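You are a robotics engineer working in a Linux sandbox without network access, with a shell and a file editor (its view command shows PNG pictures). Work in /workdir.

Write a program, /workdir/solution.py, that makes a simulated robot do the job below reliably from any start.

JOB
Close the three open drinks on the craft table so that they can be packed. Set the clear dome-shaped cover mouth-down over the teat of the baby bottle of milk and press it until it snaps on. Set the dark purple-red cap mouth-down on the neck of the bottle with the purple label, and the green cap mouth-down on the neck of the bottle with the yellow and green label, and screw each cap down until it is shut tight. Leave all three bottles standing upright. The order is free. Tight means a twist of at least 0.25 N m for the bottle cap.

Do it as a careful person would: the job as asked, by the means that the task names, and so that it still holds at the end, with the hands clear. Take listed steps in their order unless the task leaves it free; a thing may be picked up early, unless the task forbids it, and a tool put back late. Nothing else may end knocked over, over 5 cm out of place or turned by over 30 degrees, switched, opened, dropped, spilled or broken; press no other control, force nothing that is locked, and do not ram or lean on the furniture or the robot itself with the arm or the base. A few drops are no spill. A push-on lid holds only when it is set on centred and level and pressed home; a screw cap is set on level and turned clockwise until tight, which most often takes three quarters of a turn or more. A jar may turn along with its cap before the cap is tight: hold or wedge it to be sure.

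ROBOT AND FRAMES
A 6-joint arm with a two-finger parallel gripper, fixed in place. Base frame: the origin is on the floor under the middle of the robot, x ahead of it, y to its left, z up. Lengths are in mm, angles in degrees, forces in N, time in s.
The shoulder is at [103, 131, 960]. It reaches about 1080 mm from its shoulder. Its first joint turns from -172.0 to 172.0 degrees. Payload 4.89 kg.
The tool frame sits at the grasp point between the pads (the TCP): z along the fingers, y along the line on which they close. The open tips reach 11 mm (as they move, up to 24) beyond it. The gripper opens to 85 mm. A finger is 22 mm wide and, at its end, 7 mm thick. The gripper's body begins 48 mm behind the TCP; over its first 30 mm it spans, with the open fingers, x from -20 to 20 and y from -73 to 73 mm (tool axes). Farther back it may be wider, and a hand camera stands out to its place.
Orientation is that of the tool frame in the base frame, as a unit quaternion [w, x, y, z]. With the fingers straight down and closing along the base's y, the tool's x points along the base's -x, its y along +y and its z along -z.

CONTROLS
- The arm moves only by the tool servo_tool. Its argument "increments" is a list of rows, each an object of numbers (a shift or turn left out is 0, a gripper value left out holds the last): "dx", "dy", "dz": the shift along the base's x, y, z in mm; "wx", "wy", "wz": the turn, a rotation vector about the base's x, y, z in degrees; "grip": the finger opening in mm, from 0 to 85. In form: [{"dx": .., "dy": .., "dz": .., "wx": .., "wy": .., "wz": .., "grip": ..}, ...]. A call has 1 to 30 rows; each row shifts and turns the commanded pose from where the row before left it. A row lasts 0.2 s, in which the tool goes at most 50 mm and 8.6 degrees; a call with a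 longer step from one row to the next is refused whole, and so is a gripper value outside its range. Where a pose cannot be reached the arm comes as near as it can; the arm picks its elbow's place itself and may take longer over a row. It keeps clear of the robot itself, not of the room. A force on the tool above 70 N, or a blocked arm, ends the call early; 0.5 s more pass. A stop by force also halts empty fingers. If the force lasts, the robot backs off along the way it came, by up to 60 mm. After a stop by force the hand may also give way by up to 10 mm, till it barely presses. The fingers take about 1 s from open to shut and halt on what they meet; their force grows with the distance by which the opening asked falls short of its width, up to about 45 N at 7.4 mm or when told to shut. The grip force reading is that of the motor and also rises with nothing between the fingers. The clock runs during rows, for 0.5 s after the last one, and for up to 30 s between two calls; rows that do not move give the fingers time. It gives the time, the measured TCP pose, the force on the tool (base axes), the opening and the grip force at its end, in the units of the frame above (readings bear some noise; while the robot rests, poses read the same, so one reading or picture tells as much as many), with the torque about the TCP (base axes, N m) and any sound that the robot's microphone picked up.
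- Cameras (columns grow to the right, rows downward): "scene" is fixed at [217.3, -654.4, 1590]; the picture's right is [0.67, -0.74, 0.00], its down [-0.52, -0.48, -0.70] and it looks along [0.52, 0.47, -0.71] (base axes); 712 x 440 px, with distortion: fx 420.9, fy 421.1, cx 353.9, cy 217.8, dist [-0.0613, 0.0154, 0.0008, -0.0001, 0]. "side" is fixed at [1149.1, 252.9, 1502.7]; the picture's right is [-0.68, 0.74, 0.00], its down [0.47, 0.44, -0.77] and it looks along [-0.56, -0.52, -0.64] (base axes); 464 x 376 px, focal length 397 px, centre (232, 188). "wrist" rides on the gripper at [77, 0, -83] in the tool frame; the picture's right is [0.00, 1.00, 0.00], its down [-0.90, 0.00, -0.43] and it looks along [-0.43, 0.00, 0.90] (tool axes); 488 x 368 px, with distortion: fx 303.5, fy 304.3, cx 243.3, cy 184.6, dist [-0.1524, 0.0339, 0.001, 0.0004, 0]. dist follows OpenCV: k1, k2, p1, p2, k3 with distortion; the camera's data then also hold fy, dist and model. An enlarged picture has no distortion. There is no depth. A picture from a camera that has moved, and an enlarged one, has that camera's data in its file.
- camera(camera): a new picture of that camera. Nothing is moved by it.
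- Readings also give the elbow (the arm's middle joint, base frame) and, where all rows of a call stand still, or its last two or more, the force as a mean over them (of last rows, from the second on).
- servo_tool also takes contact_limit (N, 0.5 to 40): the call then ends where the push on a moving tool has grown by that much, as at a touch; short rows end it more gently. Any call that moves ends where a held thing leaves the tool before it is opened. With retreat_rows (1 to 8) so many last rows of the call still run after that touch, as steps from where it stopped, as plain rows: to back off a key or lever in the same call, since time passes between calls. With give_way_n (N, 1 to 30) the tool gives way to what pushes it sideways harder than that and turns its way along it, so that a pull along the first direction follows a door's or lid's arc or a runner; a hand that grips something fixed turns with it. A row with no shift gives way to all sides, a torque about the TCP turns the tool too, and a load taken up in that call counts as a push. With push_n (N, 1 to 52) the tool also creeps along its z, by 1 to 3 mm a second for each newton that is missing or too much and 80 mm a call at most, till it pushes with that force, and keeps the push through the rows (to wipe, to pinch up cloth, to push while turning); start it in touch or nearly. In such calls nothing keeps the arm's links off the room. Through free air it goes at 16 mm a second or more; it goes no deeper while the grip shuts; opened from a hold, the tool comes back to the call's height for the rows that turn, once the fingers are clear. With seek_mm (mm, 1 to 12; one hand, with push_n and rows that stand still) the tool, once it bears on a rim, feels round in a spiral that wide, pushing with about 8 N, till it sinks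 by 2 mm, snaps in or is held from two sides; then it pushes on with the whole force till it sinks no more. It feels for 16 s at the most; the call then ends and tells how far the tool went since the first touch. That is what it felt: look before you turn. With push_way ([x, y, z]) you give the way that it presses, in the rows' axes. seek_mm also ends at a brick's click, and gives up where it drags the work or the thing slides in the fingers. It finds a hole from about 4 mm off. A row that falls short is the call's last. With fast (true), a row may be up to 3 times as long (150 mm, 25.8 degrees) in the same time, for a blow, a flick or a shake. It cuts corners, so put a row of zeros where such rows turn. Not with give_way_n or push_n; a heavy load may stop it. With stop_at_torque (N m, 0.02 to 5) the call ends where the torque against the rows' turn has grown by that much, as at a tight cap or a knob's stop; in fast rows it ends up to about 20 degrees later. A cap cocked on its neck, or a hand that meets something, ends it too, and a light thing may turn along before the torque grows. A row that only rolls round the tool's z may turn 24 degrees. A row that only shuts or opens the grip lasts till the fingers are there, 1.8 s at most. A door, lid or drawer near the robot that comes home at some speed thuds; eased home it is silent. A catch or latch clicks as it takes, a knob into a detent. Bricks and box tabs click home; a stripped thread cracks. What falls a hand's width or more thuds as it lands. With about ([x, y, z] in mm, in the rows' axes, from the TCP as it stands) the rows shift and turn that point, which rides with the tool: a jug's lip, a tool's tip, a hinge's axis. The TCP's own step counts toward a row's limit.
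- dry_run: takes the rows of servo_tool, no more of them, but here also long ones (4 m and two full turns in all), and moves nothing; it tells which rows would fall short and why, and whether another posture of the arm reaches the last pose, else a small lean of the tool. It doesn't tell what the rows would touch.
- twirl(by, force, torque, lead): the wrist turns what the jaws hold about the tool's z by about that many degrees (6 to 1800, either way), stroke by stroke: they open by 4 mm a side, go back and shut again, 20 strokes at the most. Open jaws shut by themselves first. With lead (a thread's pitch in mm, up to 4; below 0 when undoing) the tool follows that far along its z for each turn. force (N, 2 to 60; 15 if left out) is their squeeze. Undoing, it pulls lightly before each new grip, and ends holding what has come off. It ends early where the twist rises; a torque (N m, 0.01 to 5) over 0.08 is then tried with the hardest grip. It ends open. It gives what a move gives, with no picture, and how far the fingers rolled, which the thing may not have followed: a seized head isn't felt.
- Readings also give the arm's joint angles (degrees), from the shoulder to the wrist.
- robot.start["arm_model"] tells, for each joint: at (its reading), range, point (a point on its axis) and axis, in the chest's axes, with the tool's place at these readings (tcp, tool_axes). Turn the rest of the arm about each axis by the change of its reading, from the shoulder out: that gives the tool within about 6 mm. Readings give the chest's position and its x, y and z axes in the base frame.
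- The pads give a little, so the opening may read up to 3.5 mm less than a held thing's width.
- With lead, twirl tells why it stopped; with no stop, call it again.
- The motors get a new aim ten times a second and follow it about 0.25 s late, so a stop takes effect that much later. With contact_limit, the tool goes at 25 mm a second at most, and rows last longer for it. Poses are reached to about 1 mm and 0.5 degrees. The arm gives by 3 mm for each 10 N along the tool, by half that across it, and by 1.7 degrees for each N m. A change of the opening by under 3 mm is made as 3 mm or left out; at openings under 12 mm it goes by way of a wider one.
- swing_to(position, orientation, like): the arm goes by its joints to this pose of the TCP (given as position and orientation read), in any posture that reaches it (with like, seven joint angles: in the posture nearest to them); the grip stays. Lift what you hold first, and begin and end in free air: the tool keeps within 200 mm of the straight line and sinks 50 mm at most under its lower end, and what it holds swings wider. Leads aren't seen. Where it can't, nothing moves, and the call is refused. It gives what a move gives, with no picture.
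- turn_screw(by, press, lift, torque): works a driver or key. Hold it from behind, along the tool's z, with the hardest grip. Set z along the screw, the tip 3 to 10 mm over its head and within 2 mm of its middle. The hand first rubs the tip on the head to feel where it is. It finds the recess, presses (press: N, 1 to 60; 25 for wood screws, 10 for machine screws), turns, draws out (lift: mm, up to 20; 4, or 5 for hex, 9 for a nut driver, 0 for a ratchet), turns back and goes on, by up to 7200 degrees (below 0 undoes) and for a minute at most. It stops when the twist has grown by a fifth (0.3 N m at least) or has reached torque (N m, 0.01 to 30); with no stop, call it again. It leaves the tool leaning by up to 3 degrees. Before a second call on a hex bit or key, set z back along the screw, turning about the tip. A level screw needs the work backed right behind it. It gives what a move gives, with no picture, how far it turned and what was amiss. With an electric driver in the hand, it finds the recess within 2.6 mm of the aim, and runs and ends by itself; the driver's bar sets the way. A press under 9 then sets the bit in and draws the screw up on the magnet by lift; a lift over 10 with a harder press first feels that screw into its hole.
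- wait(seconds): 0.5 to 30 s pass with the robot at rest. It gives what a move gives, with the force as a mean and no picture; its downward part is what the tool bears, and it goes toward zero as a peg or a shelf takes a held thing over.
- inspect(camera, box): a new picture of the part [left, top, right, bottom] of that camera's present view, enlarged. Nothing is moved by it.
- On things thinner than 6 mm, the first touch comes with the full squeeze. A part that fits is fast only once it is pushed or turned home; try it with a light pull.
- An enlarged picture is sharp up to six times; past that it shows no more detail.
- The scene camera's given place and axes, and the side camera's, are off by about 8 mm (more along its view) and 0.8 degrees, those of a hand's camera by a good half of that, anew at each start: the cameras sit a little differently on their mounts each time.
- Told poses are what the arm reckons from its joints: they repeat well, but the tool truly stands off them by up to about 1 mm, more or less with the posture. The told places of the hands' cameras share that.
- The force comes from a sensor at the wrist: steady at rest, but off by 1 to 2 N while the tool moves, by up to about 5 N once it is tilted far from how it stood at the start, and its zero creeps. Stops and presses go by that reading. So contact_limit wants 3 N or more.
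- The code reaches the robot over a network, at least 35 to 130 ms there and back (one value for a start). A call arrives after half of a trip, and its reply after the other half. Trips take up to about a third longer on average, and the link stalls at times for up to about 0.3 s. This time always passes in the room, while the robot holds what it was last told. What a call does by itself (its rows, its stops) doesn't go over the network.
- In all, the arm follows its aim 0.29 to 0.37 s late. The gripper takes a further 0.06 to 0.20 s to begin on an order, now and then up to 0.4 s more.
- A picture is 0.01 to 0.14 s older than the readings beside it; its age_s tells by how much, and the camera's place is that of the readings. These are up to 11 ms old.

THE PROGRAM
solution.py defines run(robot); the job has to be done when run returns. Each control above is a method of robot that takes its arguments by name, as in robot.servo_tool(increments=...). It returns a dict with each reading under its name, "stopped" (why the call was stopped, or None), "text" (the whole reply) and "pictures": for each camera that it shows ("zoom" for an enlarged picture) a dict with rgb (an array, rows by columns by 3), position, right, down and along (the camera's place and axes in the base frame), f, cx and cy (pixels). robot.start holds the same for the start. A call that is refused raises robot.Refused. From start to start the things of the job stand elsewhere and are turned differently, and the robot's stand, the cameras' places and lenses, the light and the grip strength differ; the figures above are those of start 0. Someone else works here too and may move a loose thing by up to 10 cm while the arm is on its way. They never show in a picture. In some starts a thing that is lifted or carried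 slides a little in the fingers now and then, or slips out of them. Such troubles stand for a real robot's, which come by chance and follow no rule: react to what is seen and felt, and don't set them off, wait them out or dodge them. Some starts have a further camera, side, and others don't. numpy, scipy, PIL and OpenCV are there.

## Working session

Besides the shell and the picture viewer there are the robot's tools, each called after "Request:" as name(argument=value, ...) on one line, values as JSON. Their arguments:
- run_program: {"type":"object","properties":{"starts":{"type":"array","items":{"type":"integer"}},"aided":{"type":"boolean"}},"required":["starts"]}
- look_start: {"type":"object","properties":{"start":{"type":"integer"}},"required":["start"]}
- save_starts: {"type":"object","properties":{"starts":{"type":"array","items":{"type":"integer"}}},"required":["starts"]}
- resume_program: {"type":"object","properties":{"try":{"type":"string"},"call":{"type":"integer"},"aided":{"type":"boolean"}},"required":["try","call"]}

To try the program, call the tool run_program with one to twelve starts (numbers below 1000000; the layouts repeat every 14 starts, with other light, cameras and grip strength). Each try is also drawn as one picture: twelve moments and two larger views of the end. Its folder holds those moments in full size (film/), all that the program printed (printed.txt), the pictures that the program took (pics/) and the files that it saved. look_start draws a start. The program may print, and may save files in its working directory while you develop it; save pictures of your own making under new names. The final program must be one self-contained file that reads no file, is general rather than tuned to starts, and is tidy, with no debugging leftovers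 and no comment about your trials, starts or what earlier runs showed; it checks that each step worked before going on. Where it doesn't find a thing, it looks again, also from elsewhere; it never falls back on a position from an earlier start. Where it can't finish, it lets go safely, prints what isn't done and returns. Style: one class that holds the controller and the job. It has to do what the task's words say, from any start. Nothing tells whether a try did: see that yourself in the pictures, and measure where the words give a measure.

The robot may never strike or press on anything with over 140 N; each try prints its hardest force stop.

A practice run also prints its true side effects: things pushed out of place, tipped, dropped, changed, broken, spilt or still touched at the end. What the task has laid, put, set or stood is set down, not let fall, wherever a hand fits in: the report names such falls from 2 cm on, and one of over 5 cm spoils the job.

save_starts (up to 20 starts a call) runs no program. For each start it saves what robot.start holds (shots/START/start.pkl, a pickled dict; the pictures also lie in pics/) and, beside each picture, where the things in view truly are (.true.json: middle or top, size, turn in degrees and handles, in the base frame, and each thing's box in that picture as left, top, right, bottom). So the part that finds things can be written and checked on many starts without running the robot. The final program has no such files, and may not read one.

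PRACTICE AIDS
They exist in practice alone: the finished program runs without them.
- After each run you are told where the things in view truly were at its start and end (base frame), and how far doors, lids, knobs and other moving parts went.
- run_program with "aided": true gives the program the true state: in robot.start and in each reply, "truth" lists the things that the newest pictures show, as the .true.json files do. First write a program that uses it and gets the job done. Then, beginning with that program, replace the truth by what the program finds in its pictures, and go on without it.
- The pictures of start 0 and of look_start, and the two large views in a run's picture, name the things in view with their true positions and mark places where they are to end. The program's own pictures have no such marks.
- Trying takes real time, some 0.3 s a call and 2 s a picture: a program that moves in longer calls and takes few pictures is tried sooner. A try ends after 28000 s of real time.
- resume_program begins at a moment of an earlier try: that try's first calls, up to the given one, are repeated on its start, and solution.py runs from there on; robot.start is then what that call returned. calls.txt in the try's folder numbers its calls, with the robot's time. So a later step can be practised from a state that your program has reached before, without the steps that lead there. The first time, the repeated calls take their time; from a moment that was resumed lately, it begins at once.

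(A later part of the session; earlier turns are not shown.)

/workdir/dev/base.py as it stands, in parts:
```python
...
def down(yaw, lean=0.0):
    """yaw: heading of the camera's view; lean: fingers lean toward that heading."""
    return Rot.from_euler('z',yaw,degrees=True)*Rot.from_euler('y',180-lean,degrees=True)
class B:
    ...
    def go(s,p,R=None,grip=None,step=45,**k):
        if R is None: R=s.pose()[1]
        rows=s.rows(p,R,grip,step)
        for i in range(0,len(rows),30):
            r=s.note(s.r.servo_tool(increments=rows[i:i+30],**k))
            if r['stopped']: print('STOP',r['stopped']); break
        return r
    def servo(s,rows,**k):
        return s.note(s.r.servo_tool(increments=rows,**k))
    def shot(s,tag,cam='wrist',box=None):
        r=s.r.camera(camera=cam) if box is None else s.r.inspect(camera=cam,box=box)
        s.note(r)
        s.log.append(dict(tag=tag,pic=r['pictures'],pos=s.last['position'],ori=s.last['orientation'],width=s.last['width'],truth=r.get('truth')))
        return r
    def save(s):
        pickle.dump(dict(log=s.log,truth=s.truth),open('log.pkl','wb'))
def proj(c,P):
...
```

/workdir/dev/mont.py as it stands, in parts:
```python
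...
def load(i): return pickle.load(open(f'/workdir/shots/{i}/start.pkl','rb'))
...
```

Request:
run_program(starts=[4], aided=true)

```text
start 4: the program ran to its end; ended at 27 s after 32 calls; force stops 0; side effects: none; picture: runs/002_start4/film.png
truly, at the start (base frame, mm): teat ring middle [812.0, -8.0, 898.0], turned 161.0 degrees; cherry soda bottle middle [658.0, -278.0, 856.0], turned 10.0 degrees; cola bottle middle [636.0, -494.0, 856.0], turned -96.0 degrees; bottle cap middle [552.0, -268.0, 758.0], turned -45.0 degrees
truly, at the end (base frame, mm): teat ring middle [812.0, -8.0, 898.0], turned 161.0 degrees; cherry soda bottle middle [658.0, -278.0, 856.0], turned 10.0 degrees; cola bottle middle [636.0, -494.0, 856.0], turned -96.0 degrees; teat cover middle [693.0, -127.0, 769.0], turned -45.0 degrees; baby bottle middle [812.0, -8.0, 817.0], turned 161.0 degrees; bottle cap middle [552.0, -268.0, 758.0], turned -45.0 degrees; instruction sheet middle [1042.0, -204.0, 757.0], its own corners [[960.0, -106.0, 757.0], [922.0, -248.0, 757.0], [1125.0, -303.0, 756.0], [1163.0, -160.0, 757.0]], 100% lying open; flat gingham sweet bag middle [1032.0, -214.0, 753.0]; craft leaflet middle [1046.0, -197.0, 756.0], its own corners [[958.0, -103.0, 756.0], [928.0, -249.0, 757.0], [1134.0, -290.0, 756.0], [1164.0, -145.0, 756.0]], 100% lying open
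truly, parts that move: speckled pencil box lid turns from 0 (shut) to 115 (open) degrees: -0 at the start, -0 to -0 on the way, -0 at the end; sunglasses right arm turns from 0 (shut) to 76 (open) degrees: -0 at the start, -0 to -0 on the way, -0 at the end
 'baby bottle', 'centre': [812.0, -8.0, 817.0], 'size': [60.0, 60.0, 134.0], 'yaw': 161.0, 'tilt': 0, 'foot_top_z': [750.0, 884.0]}, 'frosted water bottle': {'name': 'frosted water bottle', 'centre': [793.0, -804.0, 861.0], 'size': [87.0, 85.0, 222.0], 'yaw': -23.0, 'tilt': 0, 'foot_top_z': [750.0, 972.0]}, 'yarn bundle': {'name': 'yarn bundle', 'centre': [723.0, -839.0, 766.0], 'size': [60.0, 61.0, 31.0], 'yaw': -65.0, 'tilt': 0, 'foot_top_z': [750.0, 781.0]}, 'speckled pencil box lid': {'name': 'speckled pencil box lid', 'centre': [651.0, -864.0, 773.0], 'handles': [[622.0, -867.0, 773.0]], 'moves': 'turns', 'axis': [-0.12, 0.99, 0.0], 'pivot': [680.0, -860.0, 771.0], 'now': -0.0, 'shut_open': [0.0, 115.0]}, 'speckled pencil box': {'name': 'speckled pencil box', 'centre': [652.0, -864.0, 761.0], 'size': [110.0, 56.0, 21.0], 'yaw': -83.0, 'tilt': 0, 'foot_top_z': [750.0, 771.0]}, 'craft leaflet': {'name': 'craft leaflet', 'centre': [1046.0, -197.0, 756.0], 'corners': [[1164.0, -145.0, 756.0], [958.0, -103.0, 756.0], [928.0, -249.0, 757.0], [1134.0, -290.0, 756.0]], 'top_z': 757.0, 'own_corners': [[958.0, -103.0, 756.0], [928.0, -249.0, 757.0], [1134.0, -290.0, 756.0], [1164.0, -145.0, 756.0]], 'lies_open': 1.0}, 'instruction sheet': {'name': 'instruction sheet', 'centre': [1042.0, -204.0, 757.0], 'corners': [[1163.0, -160.0, 757.0], [960.0, -106.0, 757.0], [922.0, -248.0, 757.0], [1125.0, -303.0, 756.0]], 'top_z': 757.0, 'own_corners': [[960.0, -106.0, 757.0], [922.0, -248.0, 757.0], [1125.0, -303.0, 756.0], [1163.0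, -160.0, 757.0]], 'lies_open': 1.0}, 'flat gingham sweet bag': {'name': 'flat gingham sweet bag', 'centre': [1032.0, -214.0, 753.0], 'corners': [[1168.0, -191.0, 751.0], [954.0, -120.0, 750.0], [914.0, -242.0, 750.0], [1127.0, -312.0, 750.0]], 'top_z': 756.0}, 'backing paper': {'name': 'backing paper', 'centre': [1130.0, -50.0, 751.0], 'corners': [[1223.0, 9.0, 751.0], [1124.0, 60.0, 751.0], [1037.0, -109.0, 750.0], [1137.0, -160.0, 750.0]], 'top_z': 751.0, 'own_corners': [[1037.0, -109.0, 750.0], [1137.0, -160.0, 750.0], [1223.0, 9.0, 751.0], [1124.0, 60.0, 751.0]], 'lies_open': 1.0}, 'sunglasses': {'name': 'sunglasses', 'centre': [1156.0, 97.0, 775.0], 'size': [128.0, 22.0, 51.0], 'yaw': -121.0, 'tilt': 3, 'foot_top_z': [749.0, 801.0]}, 'sunglasses right arm': {'name': 'sunglasses right arm', 'centre': [1167.0, 13.0, 756.0], 'moves': 'turns', 'axis': [0.05, -0.03, 1.0], 'pivot': [1131.0, 35.0, 757.0], 'now': -0.0, 'shut_open': [0.0, 76.0]}}
```

```bash
cd /workdir; ls runs/002_start4 runs/002_start4/pics; head -c 3000 runs/002_start4/printed.txt | tail -c 2200; cat runs/002_start4/calls.txt | cut -c1-150 | head -8
cat > dev/show.py <<'E'
import pickle,sys,cv2,numpy as np
def mont(ims,cols,path,scale=1):
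    h=max(i.shape[0] for i in ims); w=max(i.shape[1] for i in ims)
    rows=(len(ims)+cols-1)//cols
    M=np.zeros((rows*h,cols*w,3),np.uint8)
    for k,i in enumerate(ims):
        if i.ndim==2: i=np.dstack([i]*3)
        M[k//cols*h:k//cols*h+i.shape[0],k%cols*w:k%cols*w+i.shape[1]]=i
    if scale!=1: M=cv2.resize(M,None,fx=scale,fy=scale,interpolation=cv2.INTER_AREA if scale<1 else cv2.INTER_CUBIC)
    cv2.imwrite(path,M)
if __name__=='__main__':
    L=pickle.load(open(sys.argv[1]+'/log.pkl','rb'))['log']
    idx=eval(sys.argv[2]) if len(sys.argv)>2 else range(len(L))
    ims=[]
    for i in idx:
        e=L[i]; p=list(e['pic'].values())[0]
        im=p['rgb'][:,:,::-1].copy(); cv2.putText(im,f"{i} {e['tag']}",(3,15),0,0.5,(0,255,255),1); ims.append(im)
        print(i,e['tag'],e['pos'],im.shape)
    mont(ims,int(sys.argv[3]) if len(sys.argv)>3 else 3,'/workdir/dev/v.png',float(sys.argv[4]) if len(sys.argv)>4 else 1)
E
python3 dev/show.py runs/002_start4 "[0,1,2,3,4,7,9,10,13]"
```

```text
runs/002_start4:
calls.txt
film
film.png
log.pkl
pics
printed.txt
solution.py

runs/002_start4/pics:
000_scene.json
000_scene.png
000_side.json
000_side.png
000_wrist.json
000_wrist.png
002_wrist.json
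002_wrist.png
004_wrist.json
004_wrist.png
006_wrist.json
006_wrist.png
010_wrist.json
010_wrist.png
012_wrist.json
012_wrist.png
013_zoom.json
013_zoom.png
018_wrist.json
018_wrist.png
020_wrist.json
020_wrist.png
021_zoom.json
021_zoom.png
026_wrist.json
026_wrist.png
028_wrist.json
028_wrist.png
029_zoom.json
029_zoom.png
033_wrist.json
033_wrist.png
035_wrist.json
035_wrist.png
lbow: [113.0, -39.9, 1380.0]
joints allow a turn about the tool's z of: [170.0, -170.0]
chest position: [0.1, -0.2, 960.0]
chest axes: [[1.0, 0.0, 0.0], [0.0, 1.0, 0.0], [0.0, 0.0, 1.0]]
['stopped', 'text', 'clock', 'position', 'orientation', 'ft_force', 'torque', 'width', 'finger_force', 'joint angles', 'elbow', "joints allow a turn about the tool's z of", 'chest position', 'chest axes', 'truth', 'pictures'] []
taken
['stopped', 'text', 'taken', 'truth', 'pictures']
{'teat ring': {'name': 'teat ring', 'centre': [812.0, -8.0, 898.0], 'size': [59.0, 56.0, 56.0], 'yaw': 161.0, 'tilt': 0, 'foot_top_z': [870.0, 926.0]}, 'cherry soda bottle': {'name': 'cherry soda bottle', 'centre': [658.0, -278.0, 856.0], 'size': [64.0, 61.0, 212.0], 'yaw': 10.0, 'tilt': 0, 'foot_top_z': [750.0, 962.0]}, 'cola bottle': {'name': 'cola bottle', 'centre': [636.0, -494.0, 856.0], 'size': [64.0, 61.0, 212.0], 'yaw': -96.0, 'tilt': 0, 'foot_top_z': [750.0, 962.0]}, 'bottle cap': {'name': 'bottle cap', 'centre': [410.0, -410.0, 758.0], 'size': [32.0, 32.0, 17.0], 'yaw': -45.0, 'tilt': 0, 'foot_top_z': [750.0, 767.0]}, 'teat cover': {'name': 'teat cover', 'centre': [693.0, -127.0, 769.0], 'size': [47.0, 47.0, 39.0], 'yaw': -45.0, 'tilt': 0, 'foot_top_z': [750.0, 789.0]}, 'baby bottle': {'name': 'baby bottle', 'centre': [812.0, -8.0, 817.0], 'size': [60.0, 60.0, 134.0], 'yaw': 161.0, 'tilt': 0, 'foot_top_z': [750.0, 884.0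]}}
{'teat ring': {'name': 'teat ring', 'centre': [812.0, -8.0, 898.0], 'size': [59.0, 56.0, 56.0], 'yaw': 161.0, 'tilt': 0, 'foot_top_z': [870.0, 926.0]}, 'cherry soda bottle': {'name': 'cherry soda bottle', 'centre': [658.0, -278.0, 856.0], 'size': [64.0, 61.0, 212.0], 'yaw': 10.0, 'tilt': 0, 'foot_top_z': [750.0, 962.0]}, 'cola bottle': {'name': 'cola bottle', 'centre': [636.0, -494.0, 856.0], 'size': [64.0, 61.0, 212.0], 'yaw': -96.0, 'tilt': 0, 'foot_top_z': [750.0, 962.0]}, 'bottle cap': {'name': 'bottle cap', 'centre': [552.0, -268.0, 758.0], 'size': [32.0, 32.0, 17.0], 'yaw': -45.0, 'tilt': 0, 'foot_top_z': [750.0, 767.0]}, 'teat cover': {'name': 'teat cover', 'centre': [693.0, -127.0, 769.0], 'size': [47.0, 47.0, 39.0], 'yaw': -45.0, 'tilt': 0, 'foot_top_z': [750.0,1 1.9 s servo_tool
2 2.0 s camera
3 3.1 s servo_tool
4 3.2 s camera
5 4.7 s servo_tool
6 4.7 s camera
7 6.7 s servo_tool
8 7.6 s servo_tool
0 a [560.6, -280.2, 1150.1] (368, 488, 3)
1 b [499.8, -250.5, 1200.3] (368, 488, 3)
2 c [559.5, -279.8, 1050.3] (368, 488, 3)
3 cola bottle [636.7, -493.7, 1031.5] (368, 488, 3)
4 cola bottle [635.6, -494.4, 997.1] (368, 488, 3)
7 cherry soda bottle [658.2, -277.8, 996.7] (368, 488, 3)
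9 teat ring [812.0, -7.1, 995.5] (368, 488, 3)
10 teat ring [811.2, -8.0, 960.9] (368, 488, 3)
13 e [720.7, -149.4, 900.0] (368, 488, 3)
```

View /workdir/dev/v.png

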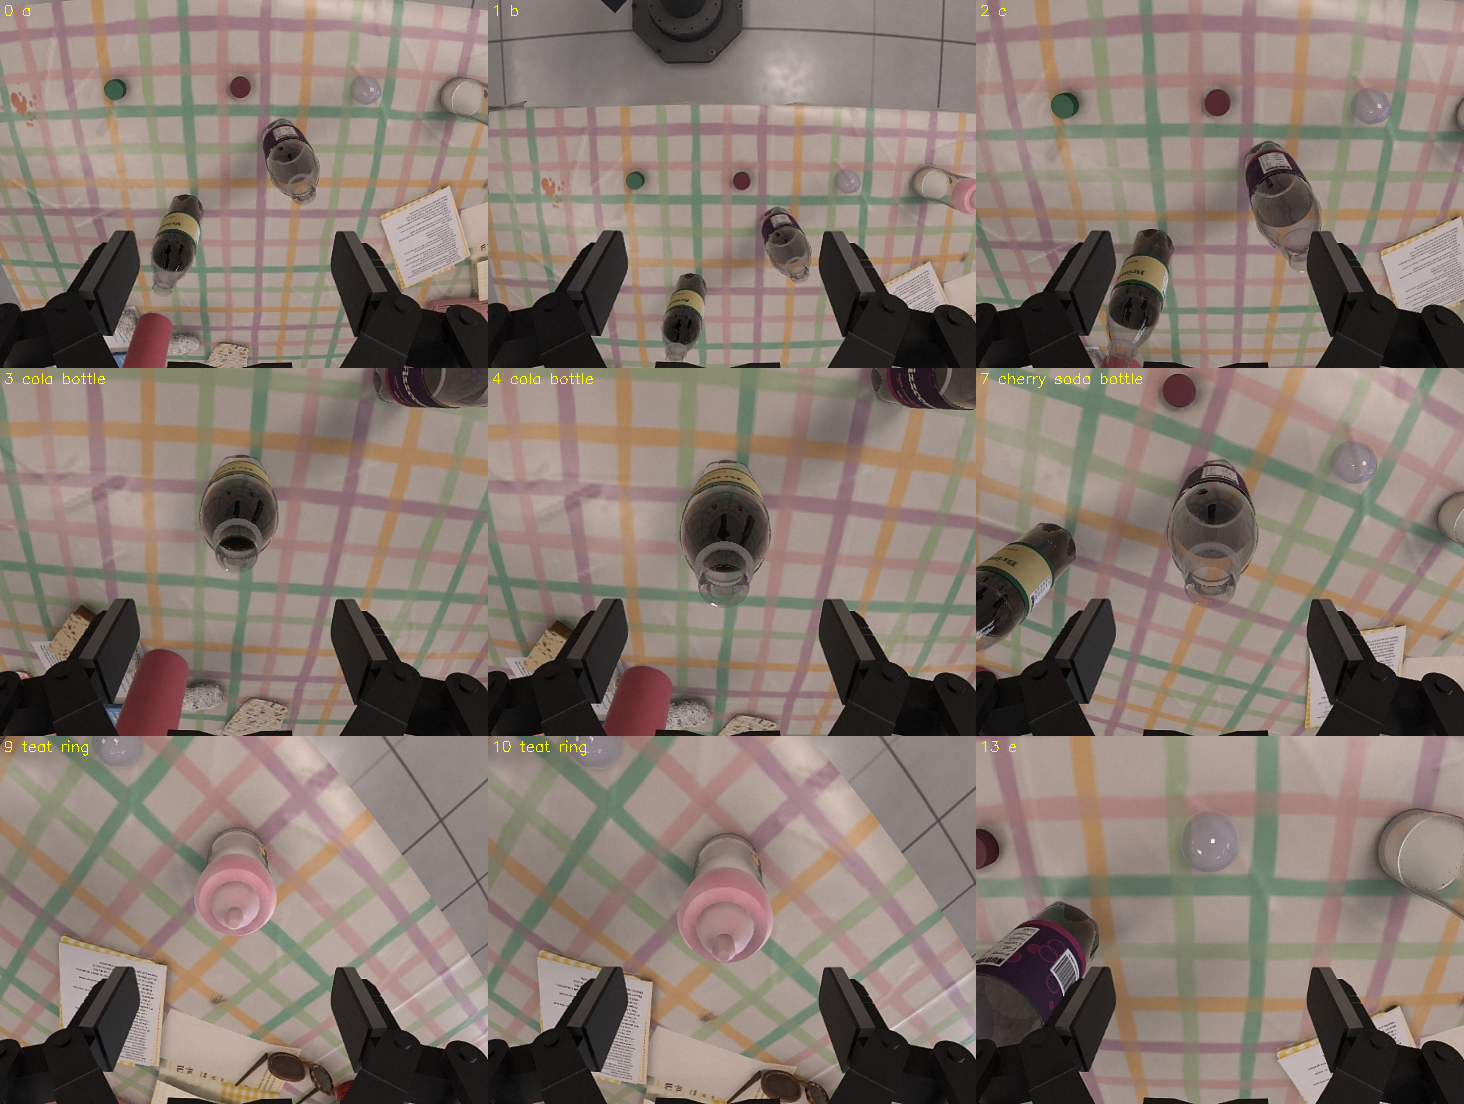

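```bash
cd /workdir; python3 dev/show.py runs/002_start4 "[5,8,11]" 3 0.7; cat runs/002_start4/pics/013_zoom.json
```

```text
5 cola bottlez [635.6, -494.4, 997.1] (443, 712, 3)
8 cherry soda bottlez [658.2, -277.8, 996.7] (443, 712, 3)
11 teat ringz [811.2, -8.0, 960.9] (443, 712, 3)
{"position": [551.4, -867.9, 1620.4], "right": [0.9952, 0.0977, 0.0], "down": [0.0692, -0.7053, -0.7055], "along": [-0.0689, 0.7021, -0.7087], "f": 1025.9, "cx": 166.2, "cy": 17.6, "age_s": 0.115}
```

View /workdir/dev/v.png

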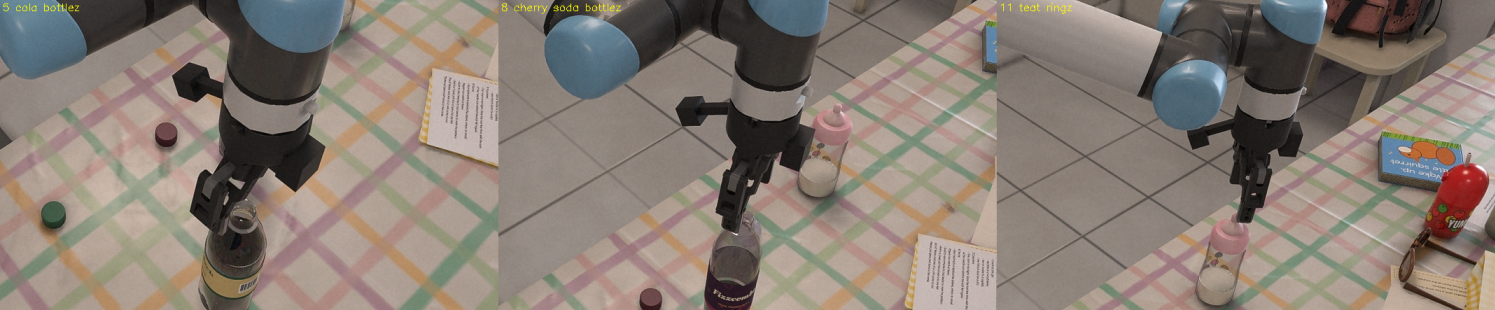

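```bash
cd /workdir; cat >> dev/base.py <<'E'
def brief(tag,r):
    q=r['orientation']; R=Rot.from_quat([q[1],q[2],q[3],q[0]]); x=R.apply([-1,0,0])
    known={'stopped','text','clock','position','orientation','ft_force','torque','width','finger_force','joint angles','elbow',"joints allow a turn about the tool's z of",'chest position','chest axes','truth','pictures'}
    print(f"{tag}: t={r['clock']} p={r['position']} yaw={np.degrees(np.arctan2(x[1],x[0])):.1f} j7={r['joint angles'][6]} F={r['ft_force']} T={r['torque']} w={r['width']} g={r['finger_force']} stop={r['stopped']}",{k:v for k,v in r.items() if k not in known})
E
cat dev/base.py > solution.py; cat >> solution.py <<'E'
def run(robot):
    b=B(robot)
    sc=robot.start['pictures']['scene']
    def zoom(tag,P,h=40,cam='scene'):
        u,v=proj(robot.start['pictures'][cam],P)
        b.shot(tag,cam,[max(0,int(u-h*1.6)),max(0,int(v-h)),int(u+h*1.6),int(v+h)])
    b.go([480,-340,1050],down(-45))
    for g in (85,60,46,31):
        b.go([480,-340,785],down(-45),grip=g); b.servo([{}]*3)
        r=b.go([480,-340,755],step=3,contact_limit=4); brief(f'touch{g}',r)
        b.go([480,-340,790])
    b.go([410,-410,830],down(-45),grip=55); b.shot('over')
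    b.go([410,-410,776],step=15); 
    brief('grip',b.servo([{'grip':0}])); b.shot('held'); zoom('held',[410,-410,790])
    brief('up',b.go([410,-410,1030])); b.shot('held2')
    c=[636,-494]
    brief('over',b.go([*c,1030],down(-45+150)))
    brief('near',b.go([*c,1005])); b.shot('near'); zoom('near',[*c,975])
    r=b.go([*c,965],step=2,contact_limit=4); brief('touch',r); print(r['text']); zoom('set',[*c,975])
    for i in range(10):
        r=b.servo([{'wz':-10}]*3,push_n=15,stop_at_torque=0.35); brief('turn',r)
        if r['stopped']: break
    print(r['text'])
    zoom('turned',[*c,975]); b.shot('turned')
    print(b.truth['cola bottle'], b.truth['bottle cap'])
    brief('open',b.servo([{'grip':50}]))
    b.go([*c,1030]); b.shot('end'); zoom('end',[*c,975])
    print(b.truth['cola bottle'], b.truth['bottle cap'])
    b.save()
E
```

```text
(no output)
```

Request:
run_program(starts=[4], aided=true)

```text
start 4: the program ran to its end; ended at 59 s after 47 calls; force stops 0; side effects: none; picture: runs/003_start4/film.png
truly, at the start (base frame, mm): teat ring middle [812.0, -8.0, 898.0], turned 161.0 degrees; cherry soda bottle middle [658.0, -278.0, 856.0], turned 10.0 degrees; cola bottle middle [636.0, -494.0, 856.0], turned -96.0 degrees; bottle cap middle [552.0, -268.0, 758.0], turned -45.0 degrees
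truly, at the end (base frame, mm): teat ring middle [812.0, -8.0, 898.0], turned 161.0 degrees; cherry soda bottle middle [658.0, -278.0, 856.0], turned 10.0 degrees; cola bottle middle [634.0, -493.0, 856.0], turned -99.0 degrees; bottle cap middle [634.0, -493.0, 958.0], turned 163.0 degrees; bottle cap middle [552.0, -268.0, 758.0], turned -45.0 degrees; frosted water bottle middle [793.0, -804.0, 861.0], turned -23.0 degrees; yarn bundle middle [723.0, -839.0, 766.0], turned -65.0 degrees; speckled pencil box lid middle [651.0, -864.0, 773.0], turned to -0.0 degrees (shut 0.0, open 115.0); teat cover middle [693.0, -127.0, 769.0], turned -45.0 degrees
truly, parts that move: speckled pencil box lid turns from 0 (shut) to 115 (open) degrees: -0 at the start, -0 to -0 on the way, -0 at the end
 as was asked; the commanded pose now lies on the row's line, as far along as the tool got
turn: t=44.1 p=[636.1, -494.5, 977.8] yaw=74.8 j7=-125.7 F=[-1.8, 0.8, 15.2] T=[0.08, 0.09, 0.03] w=31.2 g=34.0 stop=None {}
turn: t=45.5 p=[635.6, -494.5, 977.5] yaw=44.9 j7=-95.8 F=[-1.8, 0.5, 14.1] T=[0.03, 0.14, 0.02] w=31.2 g=33.7 stop=None {}
turn: t=46.8 p=[635.1, -493.8, 977.1] yaw=15.1 j7=-65.8 F=[-2.2, 0.9, 15.3] T=[0.15, 0.24, 0.02] w=31.2 g=33.5 stop=None {}
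turn: t=48.1 p=[635.6, -494.1, 976.9] yaw=-15.1 j7=-35.8 F=[-2.7, 1.3, 15.0] T=[0.17, 0.3, 0.04] w=31.2 g=33.6 stop=None {}
turn: t=49.4 p=[636.1, -494.4, 976.8] yaw=-45.2 j7=-5.6 F=[-2.0, 1.2, 15.4] T=[0.21, 0.13, 0.03] w=31.2 g=33.8 stop=None {}
turn: t=50.8 p=[636.2, -494.3, 976.6] yaw=-75.0 j7=24.3 F=[-1.4, 1.2, 12.6] T=[0.08, -0.08, 0.02] w=31.2 g=33.6 stop=None {}
turn: t=52.1 p=[635.4, -493.8, 976.2] yaw=-105.0 j7=54.2 F=[-1.4, 0.8, 15.0] T=[0.15, 0.01, 0.02] w=31.2 g=33.7 stop=None {}
turn: t=53.4 p=[635.9, -494.3, 976.0] yaw=-135.1 j7=84.3 F=[-1.8, 0.8, 14.8] T=[0.05, -0.03, 0.03] w=31.2 g=34.0 stop=None {}
turn: t=54.8 p=[635.9, -494.2, 975.7] yaw=-164.9 j7=114.2 F=[-2.5, 0.1, 14.9] T=[0.03, -0.02, 0.02] w=31.2 g=33.6 stop=None {}
turn: t=56.1 p=[635.5, -494.3, 975.4] yaw=164.9 j7=144.4 F=[-1.5, 0.1, 15.0] T=[-0.01, 0.17, 0.02] w=31.2 g=33.8 stop=None {}
clock: 56.1
position: [635.5, -494.3, 975.4]
orientation: [0.004, 0.991, -0.131, -0.001]
ft_force: [-1.5, 0.1, 15.0]
torque: [-0.01, 0.17, 0.02]
width: 31.2
finger_force: 33.8
joint angles: [-50.7, 38.1, 0.0, 63.4, 101.8, 90.4, 144.4]
elbow: [231.2, -198.0, 1295.0]
joints allow a turn about the tool's z of: [30.0, -320.0]
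chest position: [-0.2, 0.0, 960.0]
chest axes: [[1.0, 0.0, 0.0003], [0.0, 1.0, -0.0003], [-0.0003, 0.0003, 1.0]]
{'name': 'cola bottle', 'centre': [635.0, -493.0, 856.0], 'size': [64.0, 61.0, 212.0], 'yaw': -99.0, 'tilt': 0, 'foot_top_z': [750.0, 962.0]} {'name': 'bottle cap', 'centre': [552.0, -268.0, 758.0], 'size': [32.0, 32.0, 17.0], 'yaw': -45.0, 'tilt': 0, 'foot_top_z': [750.0, 767.0]}
open: t=57.9 p=[635.5, -494.1, 975.4] yaw=164.7 j7=144.6 F=[0.0, -0.7, 0.0] T=[0.11, 0.02, -0.01] w=49.9 g=0.2 stop=None {'mean force': [-0.09, -0.68, 0.45]}
{'name': 'cola bottle', 'centre': [634.0, -493.0, 856.0], 'size': [64.0, 61.0, 212.0], 'yaw': -99.0, 'tilt': 0, 'foot_top_z': [750.0, 962.0]} {'name': 'bottle cap', 'centre': [552.0, -268.0, 758.0], 'size': [32.0, 32.0, 17.0], 'yaw': -45.0, 'tilt': 0, 'foot_top_z': [750.0, 767.0]}
```

```bash
cd /workdir; head -12 runs/003_start4/printed.txt | cut -c1-420; python3 dev/show.py runs/003_start4 "[0,1,2,4,5,6,7,9,10]" 3 0.7
```

```text
STOP stopped in row 11: the force on the tool changed by as much as was asked; the commanded pose now lies on the row's line, as far along as the tool got
touch85: t=8.1 p=[480.7, -340.5, 761.0] yaw=-45.0 j7=-8.3 F=[-0.4, -0.2, 1.0] T=[0.07, -0.02, 0.02] w=85.3 g=0.0 stop=stopped in row 11: the force on the tool changed by as much as was asked; the commanded pose now lies on the row's line, as far along as the tool got {'stopped in row 11': "the force on the tool changed by as much as was asked; the commanded pose now lies on the row's line, as far along as the tool go
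STOP stopped in row 8: the force on the tool changed by as much as was asked; the commanded pose now lies on the row's line, as far along as the tool got
touch60: t=14.0 p=[480.5, -339.7, 768.8] yaw=-45.0 j7=-8.2 F=[-0.4, -0.3, 0.9] T=[0.03, -0.05, 0.0] w=60.3 g=0.4 stop=stopped in row 8: the force on the tool changed by as much as was asked; the commanded pose now lies on the row's line, as far along as the tool got {'stopped in row 8': "the force on the tool changed by as much as was asked; the commanded pose now lies on the row's line, as far along as the tool got"
STOP stopped in row 7: the force on the tool changed by as much as was asked; the commanded pose now lies on the row's line, as far along as the tool got
touch46: t=19.9 p=[480.5, -340.6, 771.8] yaw=-45.0 j7=-8.3 F=[-0.6, -0.5, 0.9] T=[0.05, -0.08, 0.02] w=46.3 g=0.1 stop=stopped in row 7: the force on the tool changed by as much as was asked; the commanded pose now lies on the row's line, as far along as the tool got {'stopped in row 7': "the force on the tool changed by as much as was asked; the commanded pose now lies on the row's line, as far along as the tool got
STOP stopped in row 7: the force on the tool changed by as much as was asked; the commanded pose now lies on the row's line, as far along as the tool got
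touch31: t=25.7 p=[480.4, -340.6, 773.7] yaw=-45.0 j7=-8.3 F=[0.3, -0.3, 0.6] T=[0.03, 0.04, 0.01] w=31.2 g=0.0 stop=stopped in row 7: the force on the tool changed by as much as was asked; the commanded pose now lies on the row's line, as far along as the tool got {'stopped in row 7': "the force on the tool changed by as much as was asked; the commanded pose now lies on the row's line, as far along as the tool got"}
grip: t=31.2 p=[410.5, -409.7, 776.4] yaw=-44.6 j7=-19.2 F=[-0.1, -0.9, 0.8] T=[0.11, 0.0, -0.01] w=31.2 g=34.0 stop=None {'mean force': [-0.01, -0.51, 0.4]}
up: t=33.2 p=[410.3, -409.5, 1030.1] yaw=-44.6 j7=-19.2 F=[-0.3, -0.6, 0.0] T=[0.1, -0.02, -0.01] w=31.2 g=33.4 stop=None {}
over: t=37.8 p=[636.4, -494.1, 1030.0] yaw=104.7 j7=-155.4 F=[0.1, -0.4, 0.1] T=[0.05, 0.04, 0.0] w=31.2 g=33.7 stop=None {}
near: t=38.8 p=[635.6, -494.0, 1005.5] yaw=104.5 j7=-155.4 F=[-0.2, -0.2, 0.8] T=[0.01, -0.02, 0.02] w=31.2 g=33.7 stop=None {}
0 over [409.4, -409.8, 830.1] (368, 488, 3)
1 held [410.5, -409.7, 776.4] (368, 488, 3)
2 held [410.5, -409.7, 776.4] (443, 712, 3)
4 near [635.6, -494.0, 1005.5] (368, 488, 3)
5 near [635.6, -494.0, 1005.5] (443, 712, 3)
6 set [635.3, -493.9, 978.2] (443, 712, 3)
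7 turned [635.5, -494.3, 975.4] (443, 712, 3)
9 end [636.6, -493.1, 1022.0] (368, 488, 3)
10 end [636.6, -493.1, 1022.0] (443, 712, 3)
```

View /workdir/dev/v.png

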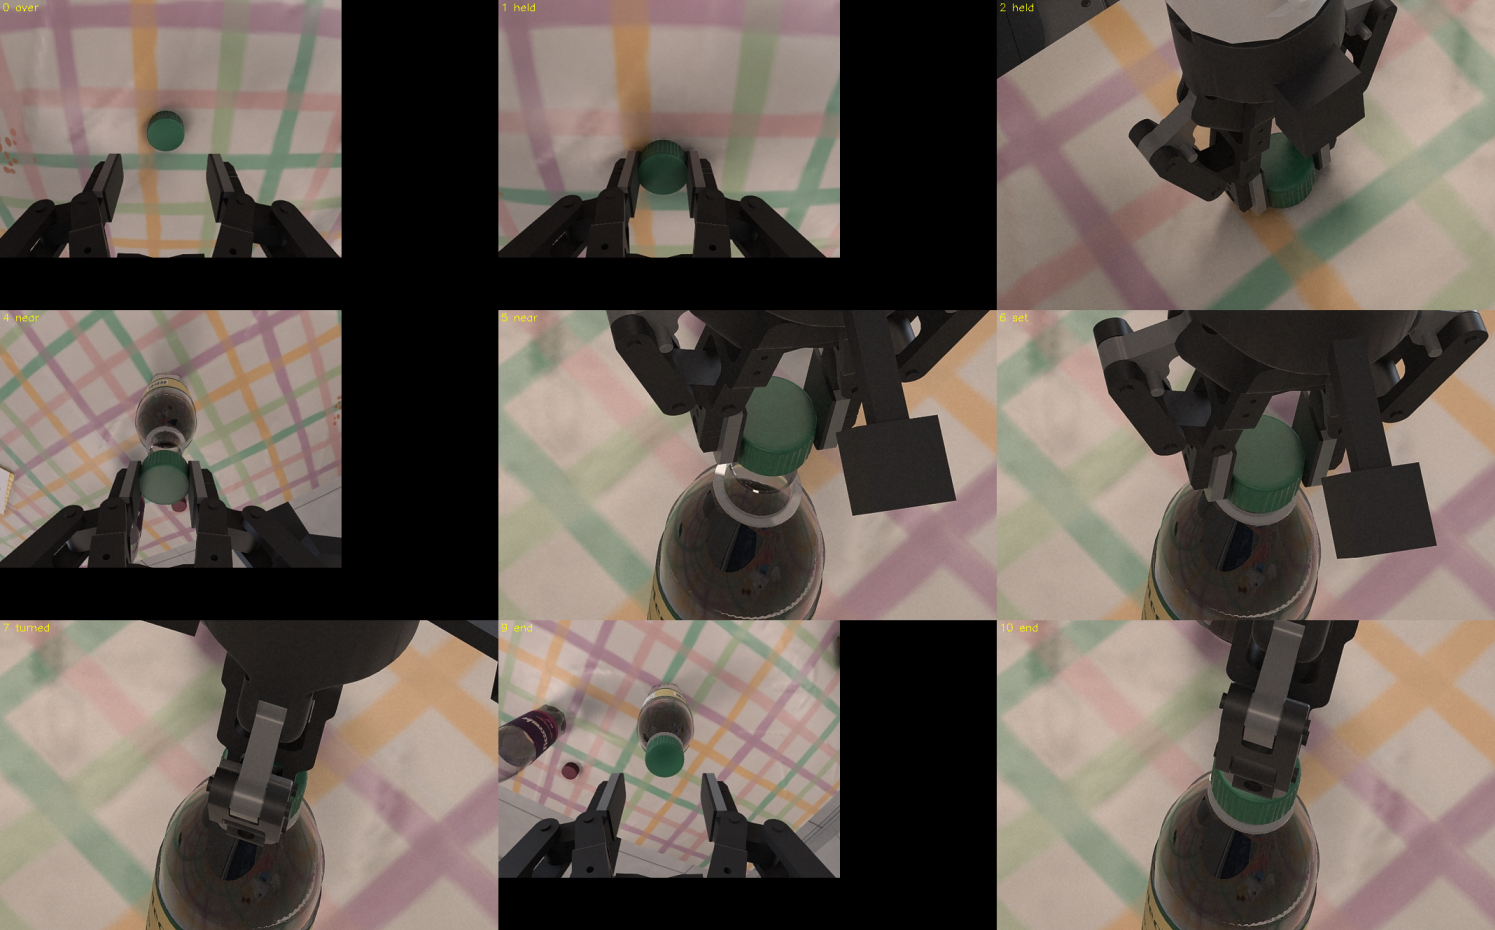

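```bash
cd /workdir; grep -n '^touch:' runs/003_start4/printed.txt | cut -c1-200; tail -22 runs/003_start4/calls.txt | tr '\n' ';'; sed -i "s/if k not in known})/if k not in known and not k.startswith('stopped')})/; s/stop={r\['stopped'\]}/stop={str(r['stopped'])[:90]}/; s/print('STOP',r\['stopped'\]); break/break/" dev/base.py
cat dev/base.py > solution.py; cat >> solution.py <<'E'
def run(robot):
    b=B(robot)
    def tr(r):
        print('    ',[(t['name'][:6],t['centre'],t.get('yaw'),t.get('tilt')) for t in b.shot('x')['truth'] if t['name'] in('cola bottle','bottle cap')])
    brief('s',robot.start)
    brief('open',b.servo([{'grip':46}]))
    brief('rest',b.servo([{}]*5))
    brief('back',b.servo([{'wz':20}]*15))
    brief('rest',b.servo([{}]*3))
    r=b.servo([{'grip':0}]);brief('shut',r); tr(r)
    for i in range(20):
        r=b.servo([{'wz':-5}]*3,push_n=15,stop_at_torque=0.35); brief('turn',r); 
        if r['torque'][2]>0.06: tr(r)
        if r['stopped']: break
    print(r['text'])
    brief('open',b.servo([{'grip':50}]))
    brief('up',b.servo([{'dz':20}]*2))
    brief('rest',b.servo([{}]*5)); tr(r)
    b.save()
E
```

```text
14:touch: t=42.8 p=[635.3, -493.9, 978.2] yaw=104.5 j7=-155.4 F=[-0.5, -0.5, 0.8] T=[0.06, -0.01, 0.0] w=31.2 g=33.5 stop=stopped in row 17: the force on the tool changed by as much as was asked; the 
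26 37.8 s servo_tool;27 38.8 s servo_tool;28 38.8 s camera;29 38.9 s inspect;30 42.8 s servo_tool;31 42.8 s inspect;32 44.1 s servo_tool;33 45.5 s servo_tool;34 46.8 s servo_tool;35 48.1 s servo_tool;36 49.4 s servo_tool;37 50.8 s servo_tool;38 52.1 s servo_tool;39 53.4 s servo_tool;40 54.8 s servo_tool;41 56.1 s servo_tool;42 56.1 s inspect;43 56.2 s camera;44 57.9 s servo_tool;45 59.0 s servo_tool;46 59.1 s camera;47 59.2 s inspect;
```

Request:
resume_program(try="runs/003_start4", call=41, aided=true)

```text
start 4: the program ran to its end; ended at 98 s after 43 calls; force stops 0; side effects: none; picture: runs/004_start4/film.png
truly, at the start (base frame, mm): teat ring middle [812.0, -8.0, 898.0], turned 161.0 degrees; cherry soda bottle middle [658.0, -278.0, 856.0], turned 10.0 degrees; cola bottle middle [636.0, -494.0, 856.0], turned -96.0 degrees; bottle cap middle [552.0, -268.0, 758.0], turned -45.0 degrees
truly, at the end (base frame, mm): teat ring middle [812.0, -8.0, 898.0], turned 161.0 degrees; cherry soda bottle middle [658.0, -278.0, 856.0], turned 10.0 degrees; cola bottle middle [635.0, -493.0, 856.0], turned 83.0 degrees; bottle cap middle [635.0, -493.0, 957.0], turned -137.0 degrees; bottle cap middle [552.0, -268.0, 758.0], turned -45.0 degrees; frosted water bottle middle [793.0, -804.0, 861.0], turned -23.0 degrees; yarn bundle middle [723.0, -839.0, 766.0], turned -65.0 degrees; speckled pencil box lid middle [651.0, -864.0, 773.0], turned to -0.0 degrees (shut 0.0, open 115.0); teat cover middle [693.0, -127.0, 769.0], turned -45.0 degrees; speckled pencil box middle [652.0, -864.0, 761.0], turned -83.0 degrees
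truly, parts that move: speckled pencil box lid turns from 0 (shut) to 115 (open) degrees: -0 at the start, -0 to -0 on the way, -0 at the end
'cola b', [635.0, -495.0, 856.0], 157.0, 0), ('bottle', [635.0, -495.0, 957.0], -62.0, 0), ('bottle', [552.0, -268.0, 758.0], -45.0, 0)]
turn: t=88.0 p=[635.6, -494.2, 966.8] yaw=-134.8 j7=84.1 F=[-1.0, 0.2, 13.5] T=[0.19, 0.04, 0.16] w=31.2 g=34.0 stop=None {}
     [('cola b', [635.0, -495.0, 856.0], 142.0, 0), ('bottle', [635.0, -495.0, 957.0], -77.0, 0), ('bottle', [552.0, -268.0, 758.0], -45.0, 0)]
turn: t=89.3 p=[635.5, -494.3, 966.8] yaw=-149.7 j7=98.9 F=[-0.7, 0.6, 15.4] T=[0.19, 0.14, 0.16] w=31.2 g=33.7 stop=None {}
     [('cola b', [634.0, -495.0, 856.0], 128.0, 0), ('bottle', [634.0, -495.0, 957.0], -92.0, 0), ('bottle', [552.0, -268.0, 758.0], -45.0, 0)]
turn: t=90.7 p=[635.5, -494.4, 966.8] yaw=-164.8 j7=114.0 F=[-0.4, 0.2, 15.1] T=[0.2, 0.14, 0.17] w=31.2 g=33.9 stop=None {}
     [('cola b', [634.0, -494.0, 856.0], 113.0, 0), ('bottle', [634.0, -494.0, 957.0], -107.0, 0), ('bottle', [552.0, -268.0, 758.0], -45.0, 0)]
turn: t=92.1 p=[636.2, -493.3, 966.7] yaw=180.0 j7=129.3 F=[-1.1, 1.9, 13.9] T=[0.19, 0.11, 0.09] w=31.2 g=34.5 stop=None {}
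     [('cola b', [635.0, -493.0, 856.0], 97.0, 0), ('bottle', [635.0, -493.0, 957.0], -122.0, 0), ('bottle', [552.0, -268.0, 758.0], -45.0, 0)]
turn: t=93.5 p=[635.9, -493.6, 966.7] yaw=165.3 j7=144.0 F=[-0.5, 0.1, 15.2] T=[0.21, 0.14, 0.16] w=31.2 g=33.9 stop=None {}
     [('cola b', [635.0, -493.0, 856.0], 83.0, 0), ('bottle', [635.0, -493.0, 957.0], -137.0, 0), ('bottle', [552.0, -268.0, 758.0], -45.0, 0)]
clock: 93.5
position: [635.9, -493.6, 966.7]
orientation: [0.001, 0.992, -0.128, 0.0]
ft_force: [-0.5, 0.1, 15.2]
torque: [0.21, 0.14, 0.16]
width: 31.2
finger_force: 33.9
joint angles: [-50.7, 38.4, 0.0, 64.1, 102.5, 90.1, 144.0]
elbow: [231.9, -199.9, 1293.3]
joints allow a turn about the tool's z of: [30.0, -320.0]
chest position: [-0.2, 0.0, 960.0]
chest axes: [[1.0, 0.0, 0.0003], [0.0, 1.0, -0.0003], [-0.0003, 0.0003, 1.0]]
open: t=95.3 p=[635.8, -493.4, 966.7] yaw=165.2 j7=144.0 F=[-0.1, -0.6, 0.1] T=[0.08, 0.0, -0.02] w=49.9 g=0.2 stop=None {'mean force': [0.02, -0.59, 0.35]}
up: t=96.4 p=[635.8, -493.6, 999.0] yaw=164.7 j7=144.5 F=[0.1, -0.6, -0.3] T=[0.08, 0.04, -0.02] w=49.9 g=0.0 stop=None {}
rest: t=98.1 p=[635.8, -493.6, 998.9] yaw=164.7 j7=144.5 F=[0.2, -0.4, -0.1] T=[0.06, 0.06, -0.03] w=49.9 g=0.1 stop=None {'mean force': [-0.01, -0.56, -0.26]}
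     [('cola b', [635.0, -493.0, 856.0], 83.0, 0), ('bottle', [635.0, -493.0, 957.0], -137.0, 0), ('bottle', [552.0, -268.0, 758.0], -45.0, 0)]
```

```bash
cd /workdir; head -30 runs/004_start4/printed.txt | cut -c1-170
```

```text
s: t=56.1 p=[635.5, -494.2, 975.5] yaw=164.9 j7=144.4 F=[-1.5, 0.1, 15.0] T=[-0.01, 0.17, 0.02] w=31.2 g=34.1 stop=None {'arm_model': {'at': [-42.72, 0.65, 0.0, 85.36, 86
open: t=57.8 p=[635.5, -494.2, 975.5] yaw=164.7 j7=144.6 F=[0.1, -0.6, 0.2] T=[0.07, 0.03, -0.02] w=46.0 g=0.0 stop=None {'mean force': [0.08, -0.48, 0.7]}
rest: t=59.5 p=[635.5, -494.2, 975.5] yaw=164.7 j7=144.6 F=[-0.2, -0.3, 0.4] T=[0.04, -0.01, -0.02] w=46.0 g=0.1 stop=None {'mean force': [0.12, -0.57, 0.49]}
back: t=63.3 p=[635.5, -494.0, 967.9] yaw=105.0 j7=-155.8 F=[0.1, -0.4, 0.2] T=[0.05, 0.03, 0.01] w=46.3 g=0.1 stop=None {}
rest: t=64.6 p=[635.5, -494.1, 967.9] yaw=105.0 j7=-155.7 F=[0.2, -0.6, -0.2] T=[0.08, 0.04, 0.0] w=46.3 g=0.0 stop=None {'mean force': [0.18, -0.53, -0.09]}
shut: t=65.9 p=[635.5, -494.0, 968.0] yaw=105.0 j7=-155.7 F=[-0.3, -0.4, 0.3] T=[0.02, 0.04, 0.0] w=31.2 g=33.2 stop=None {'mean force': [-0.29, -0.66, 0.01]}
     [('cola b', [635.0, -493.0, 856.0], -99.0, 0), ('bottle', [635.0, -492.0, 958.0], 163.0, 0), ('bottle', [552.0, -268.0, 758.0], -45.0, 0)]
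turn: t=67.3 p=[635.4, -494.4, 967.8] yaw=90.2 j7=-140.9 F=[-3.0, 0.1, 17.5] T=[0.24, 0.1, 0.05] w=31.2 g=33.7 stop=None {}
turn: t=68.6 p=[635.4, -493.8, 967.7] yaw=75.0 j7=-125.8 F=[-2.2, -0.2, 13.7] T=[0.07, 0.15, 0.04] w=31.2 g=33.6 stop=None {}
turn: t=70.0 p=[634.7, -493.9, 967.8] yaw=59.9 j7=-110.7 F=[-2.5, 0.3, 15.2] T=[0.03, 0.11, 0.04] w=31.2 g=33.8 stop=None {}
turn: t=71.3 p=[635.1, -494.0, 967.7] yaw=45.0 j7=-95.8 F=[-2.7, 0.5, 13.6] T=[0.11, 0.08, 0.05] w=31.2 g=34.5 stop=None {}
turn: t=72.6 p=[635.2, -493.8, 967.6] yaw=30.0 j7=-80.7 F=[-3.7, 1.1, 16.2] T=[0.11, 0.24, 0.03] w=31.2 g=33.7 stop=None {}
turn: t=74.0 p=[635.1, -493.9, 967.5] yaw=14.9 j7=-65.7 F=[-3.1, 1.5, 14.8] T=[0.12, 0.16, 0.02] w=31.2 g=33.4 stop=None {}
turn: t=75.3 p=[635.0, -493.4, 967.3] yaw=-0.3 j7=-50.5 F=[-3.6, 1.1, 15.7] T=[0.16, 0.1, 0.03] w=31.2 g=33.7 stop=None {}
turn: t=76.6 p=[636.4, -493.4, 967.0] yaw=-14.9 j7=-35.8 F=[0.7, 1.3, 13.7] T=[0.15, -0.09, 0.07] w=31.2 g=33.9 stop=None {}
     [('cola b', [638.0, -493.0, 856.0], -110.0, 0), ('bottle', [638.0, -493.0, 957.0], 43.0, 0), ('bottle', [552.0, -268.0, 758.0], -45.0, 0)]
turn: t=78.0 p=[635.8, -494.7, 967.0] yaw=-30.0 j7=-20.8 F=[-1.2, -1.3, 15.7] T=[-0.02, 0.07, 0.13] w=31.2 g=33.9 stop=None {}
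     [('cola b', [637.0, -495.0, 856.0], -121.0, 0), ('bottle', [637.0, -495.0, 957.0], 28.0, 0), ('bottle', [552.0, -268.0, 758.0], -45.0, 0)]
turn: t=79.4 p=[635.8, -494.2, 966.9] yaw=-45.0 j7=-5.8 F=[-0.5, 0.4, 15.3] T=[0.13, 0.15, 0.16] w=31.2 g=33.7 stop=None {}
     [('cola b', [637.0, -495.0, 856.0], -130.0, 0), ('bottle', [637.0, -495.0, 957.0], 13.0, 0), ('bottle', [552.0, -268.0, 758.0], -45.0, 0)]
turn: t=80.7 p=[635.7, -494.1, 966.8] yaw=-59.9 j7=9.1 F=[-0.6, -0.5, 15.0] T=[0.03, 0.09, 0.17] w=31.2 g=34.1 stop=None {}
     [('cola b', [636.0, -495.0, 856.0], -144.0, 0), ('bottle', [636.0, -495.0, 957.0], -2.0, 0), ('bottle', [552.0, -268.0, 758.0], -45.0, 0)]
turn: t=82.1 p=[635.6, -494.3, 966.8] yaw=-74.9 j7=24.2 F=[-1.1, -0.3, 15.7] T=[0.06, 0.17, 0.17] w=31.2 g=33.6 stop=None {}
     [('cola b', [636.0, -495.0, 856.0], -158.0, 0), ('bottle', [636.0, -495.0, 957.0], -17.0, 0), ('bottle', [552.0, -268.0, 758.0], -45.0, 0)]
turn: t=83.8 p=[635.5, -494.2, 966.8] yaw=-89.8 j7=39.0 F=[-1.0, 0.6, 15.5] T=[0.07, 0.11, 0.15] w=31.2 g=33.5 stop=None {}
     [('cola b', [635.0, -495.0, 856.0], -173.0, 0), ('bottle', [635.0, -495.0, 957.0], -32.0, 0), ('bottle', [552.0, -268.0, 758.0], -45.0, 0)]
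turn: t=85.2 p=[635.3, -493.9, 966.8] yaw=-105.0 j7=54.2 F=[-2.0, 1.2, 15.9] T=[0.14, 0.2, 0.11] w=31.2 g=33.3 stop=None {}
     [('cola b', [635.0, -495.0, 856.0], 172.0, 0), ('bottle', [635.0, -495.0, 957.0], -47.0, 0), ('bottle', [552.0, -268.0, 758.0], -45.0, 0)]
turn: t=86.6 p=[635.7, -494.1, 966.8] yaw=-120.2 j7=69.4 F=[-1.3, 0.4, 15.5] T=[0.18, 0.1, 0.15] w=31.2 g=33.8 stop=None {}
     [('cola b', [635.0, -495.0, 856.0], 157.0, 0), ('bottle', [635.0, -495.0, 957.0], -62.0, 0), ('bottle', [552.0, -268.0, 758.0], -45.0, 0)]
```

```bash
cd /workdir; cat dev/base.py > solution.py; cat >> solution.py <<'E'
def run(robot):
    b=B(robot)
    def tr(r):
        print('    ',[(t['name'][:6],t['centre'],t.get('yaw'),t.get('tilt')) for t in b.shot('x')['truth'] if t['name'] in('cola bottle','bottle cap') and t['centre'][2]>800])
    brief('open',b.servo([{'grip':46}]))
    brief('up',b.servo([{'dz':7.5}]))
    brief('back',b.servo([{'wz':20}]*15))
    r=b.servo([{'grip':0}]);brief('shut',r); tr(r)
    r=b.servo([{'wz':-10}]*20,push_n=15,stop_at_torque=0.08); brief('run',r); tr(r)
    print(r['text'][:400])
    for f in (25,32,40):
        brief('press',b.servo([{}]*6,push_n=f))
    for i in range(12):
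        r=b.servo([{'wz':-2}]*3+[{}]*2,push_n=40); brief('turn',r); tr(r)
        if r['torque'][2]>0.6: break
    brief('ease',b.servo([{}]*8,push_n=2))
    brief('open',b.servo([{'grip':50}]))
    brief('up',b.servo([{'dz':20}]*2))
    tr(r)
    b.save()
E
```

```text
(no output)
```

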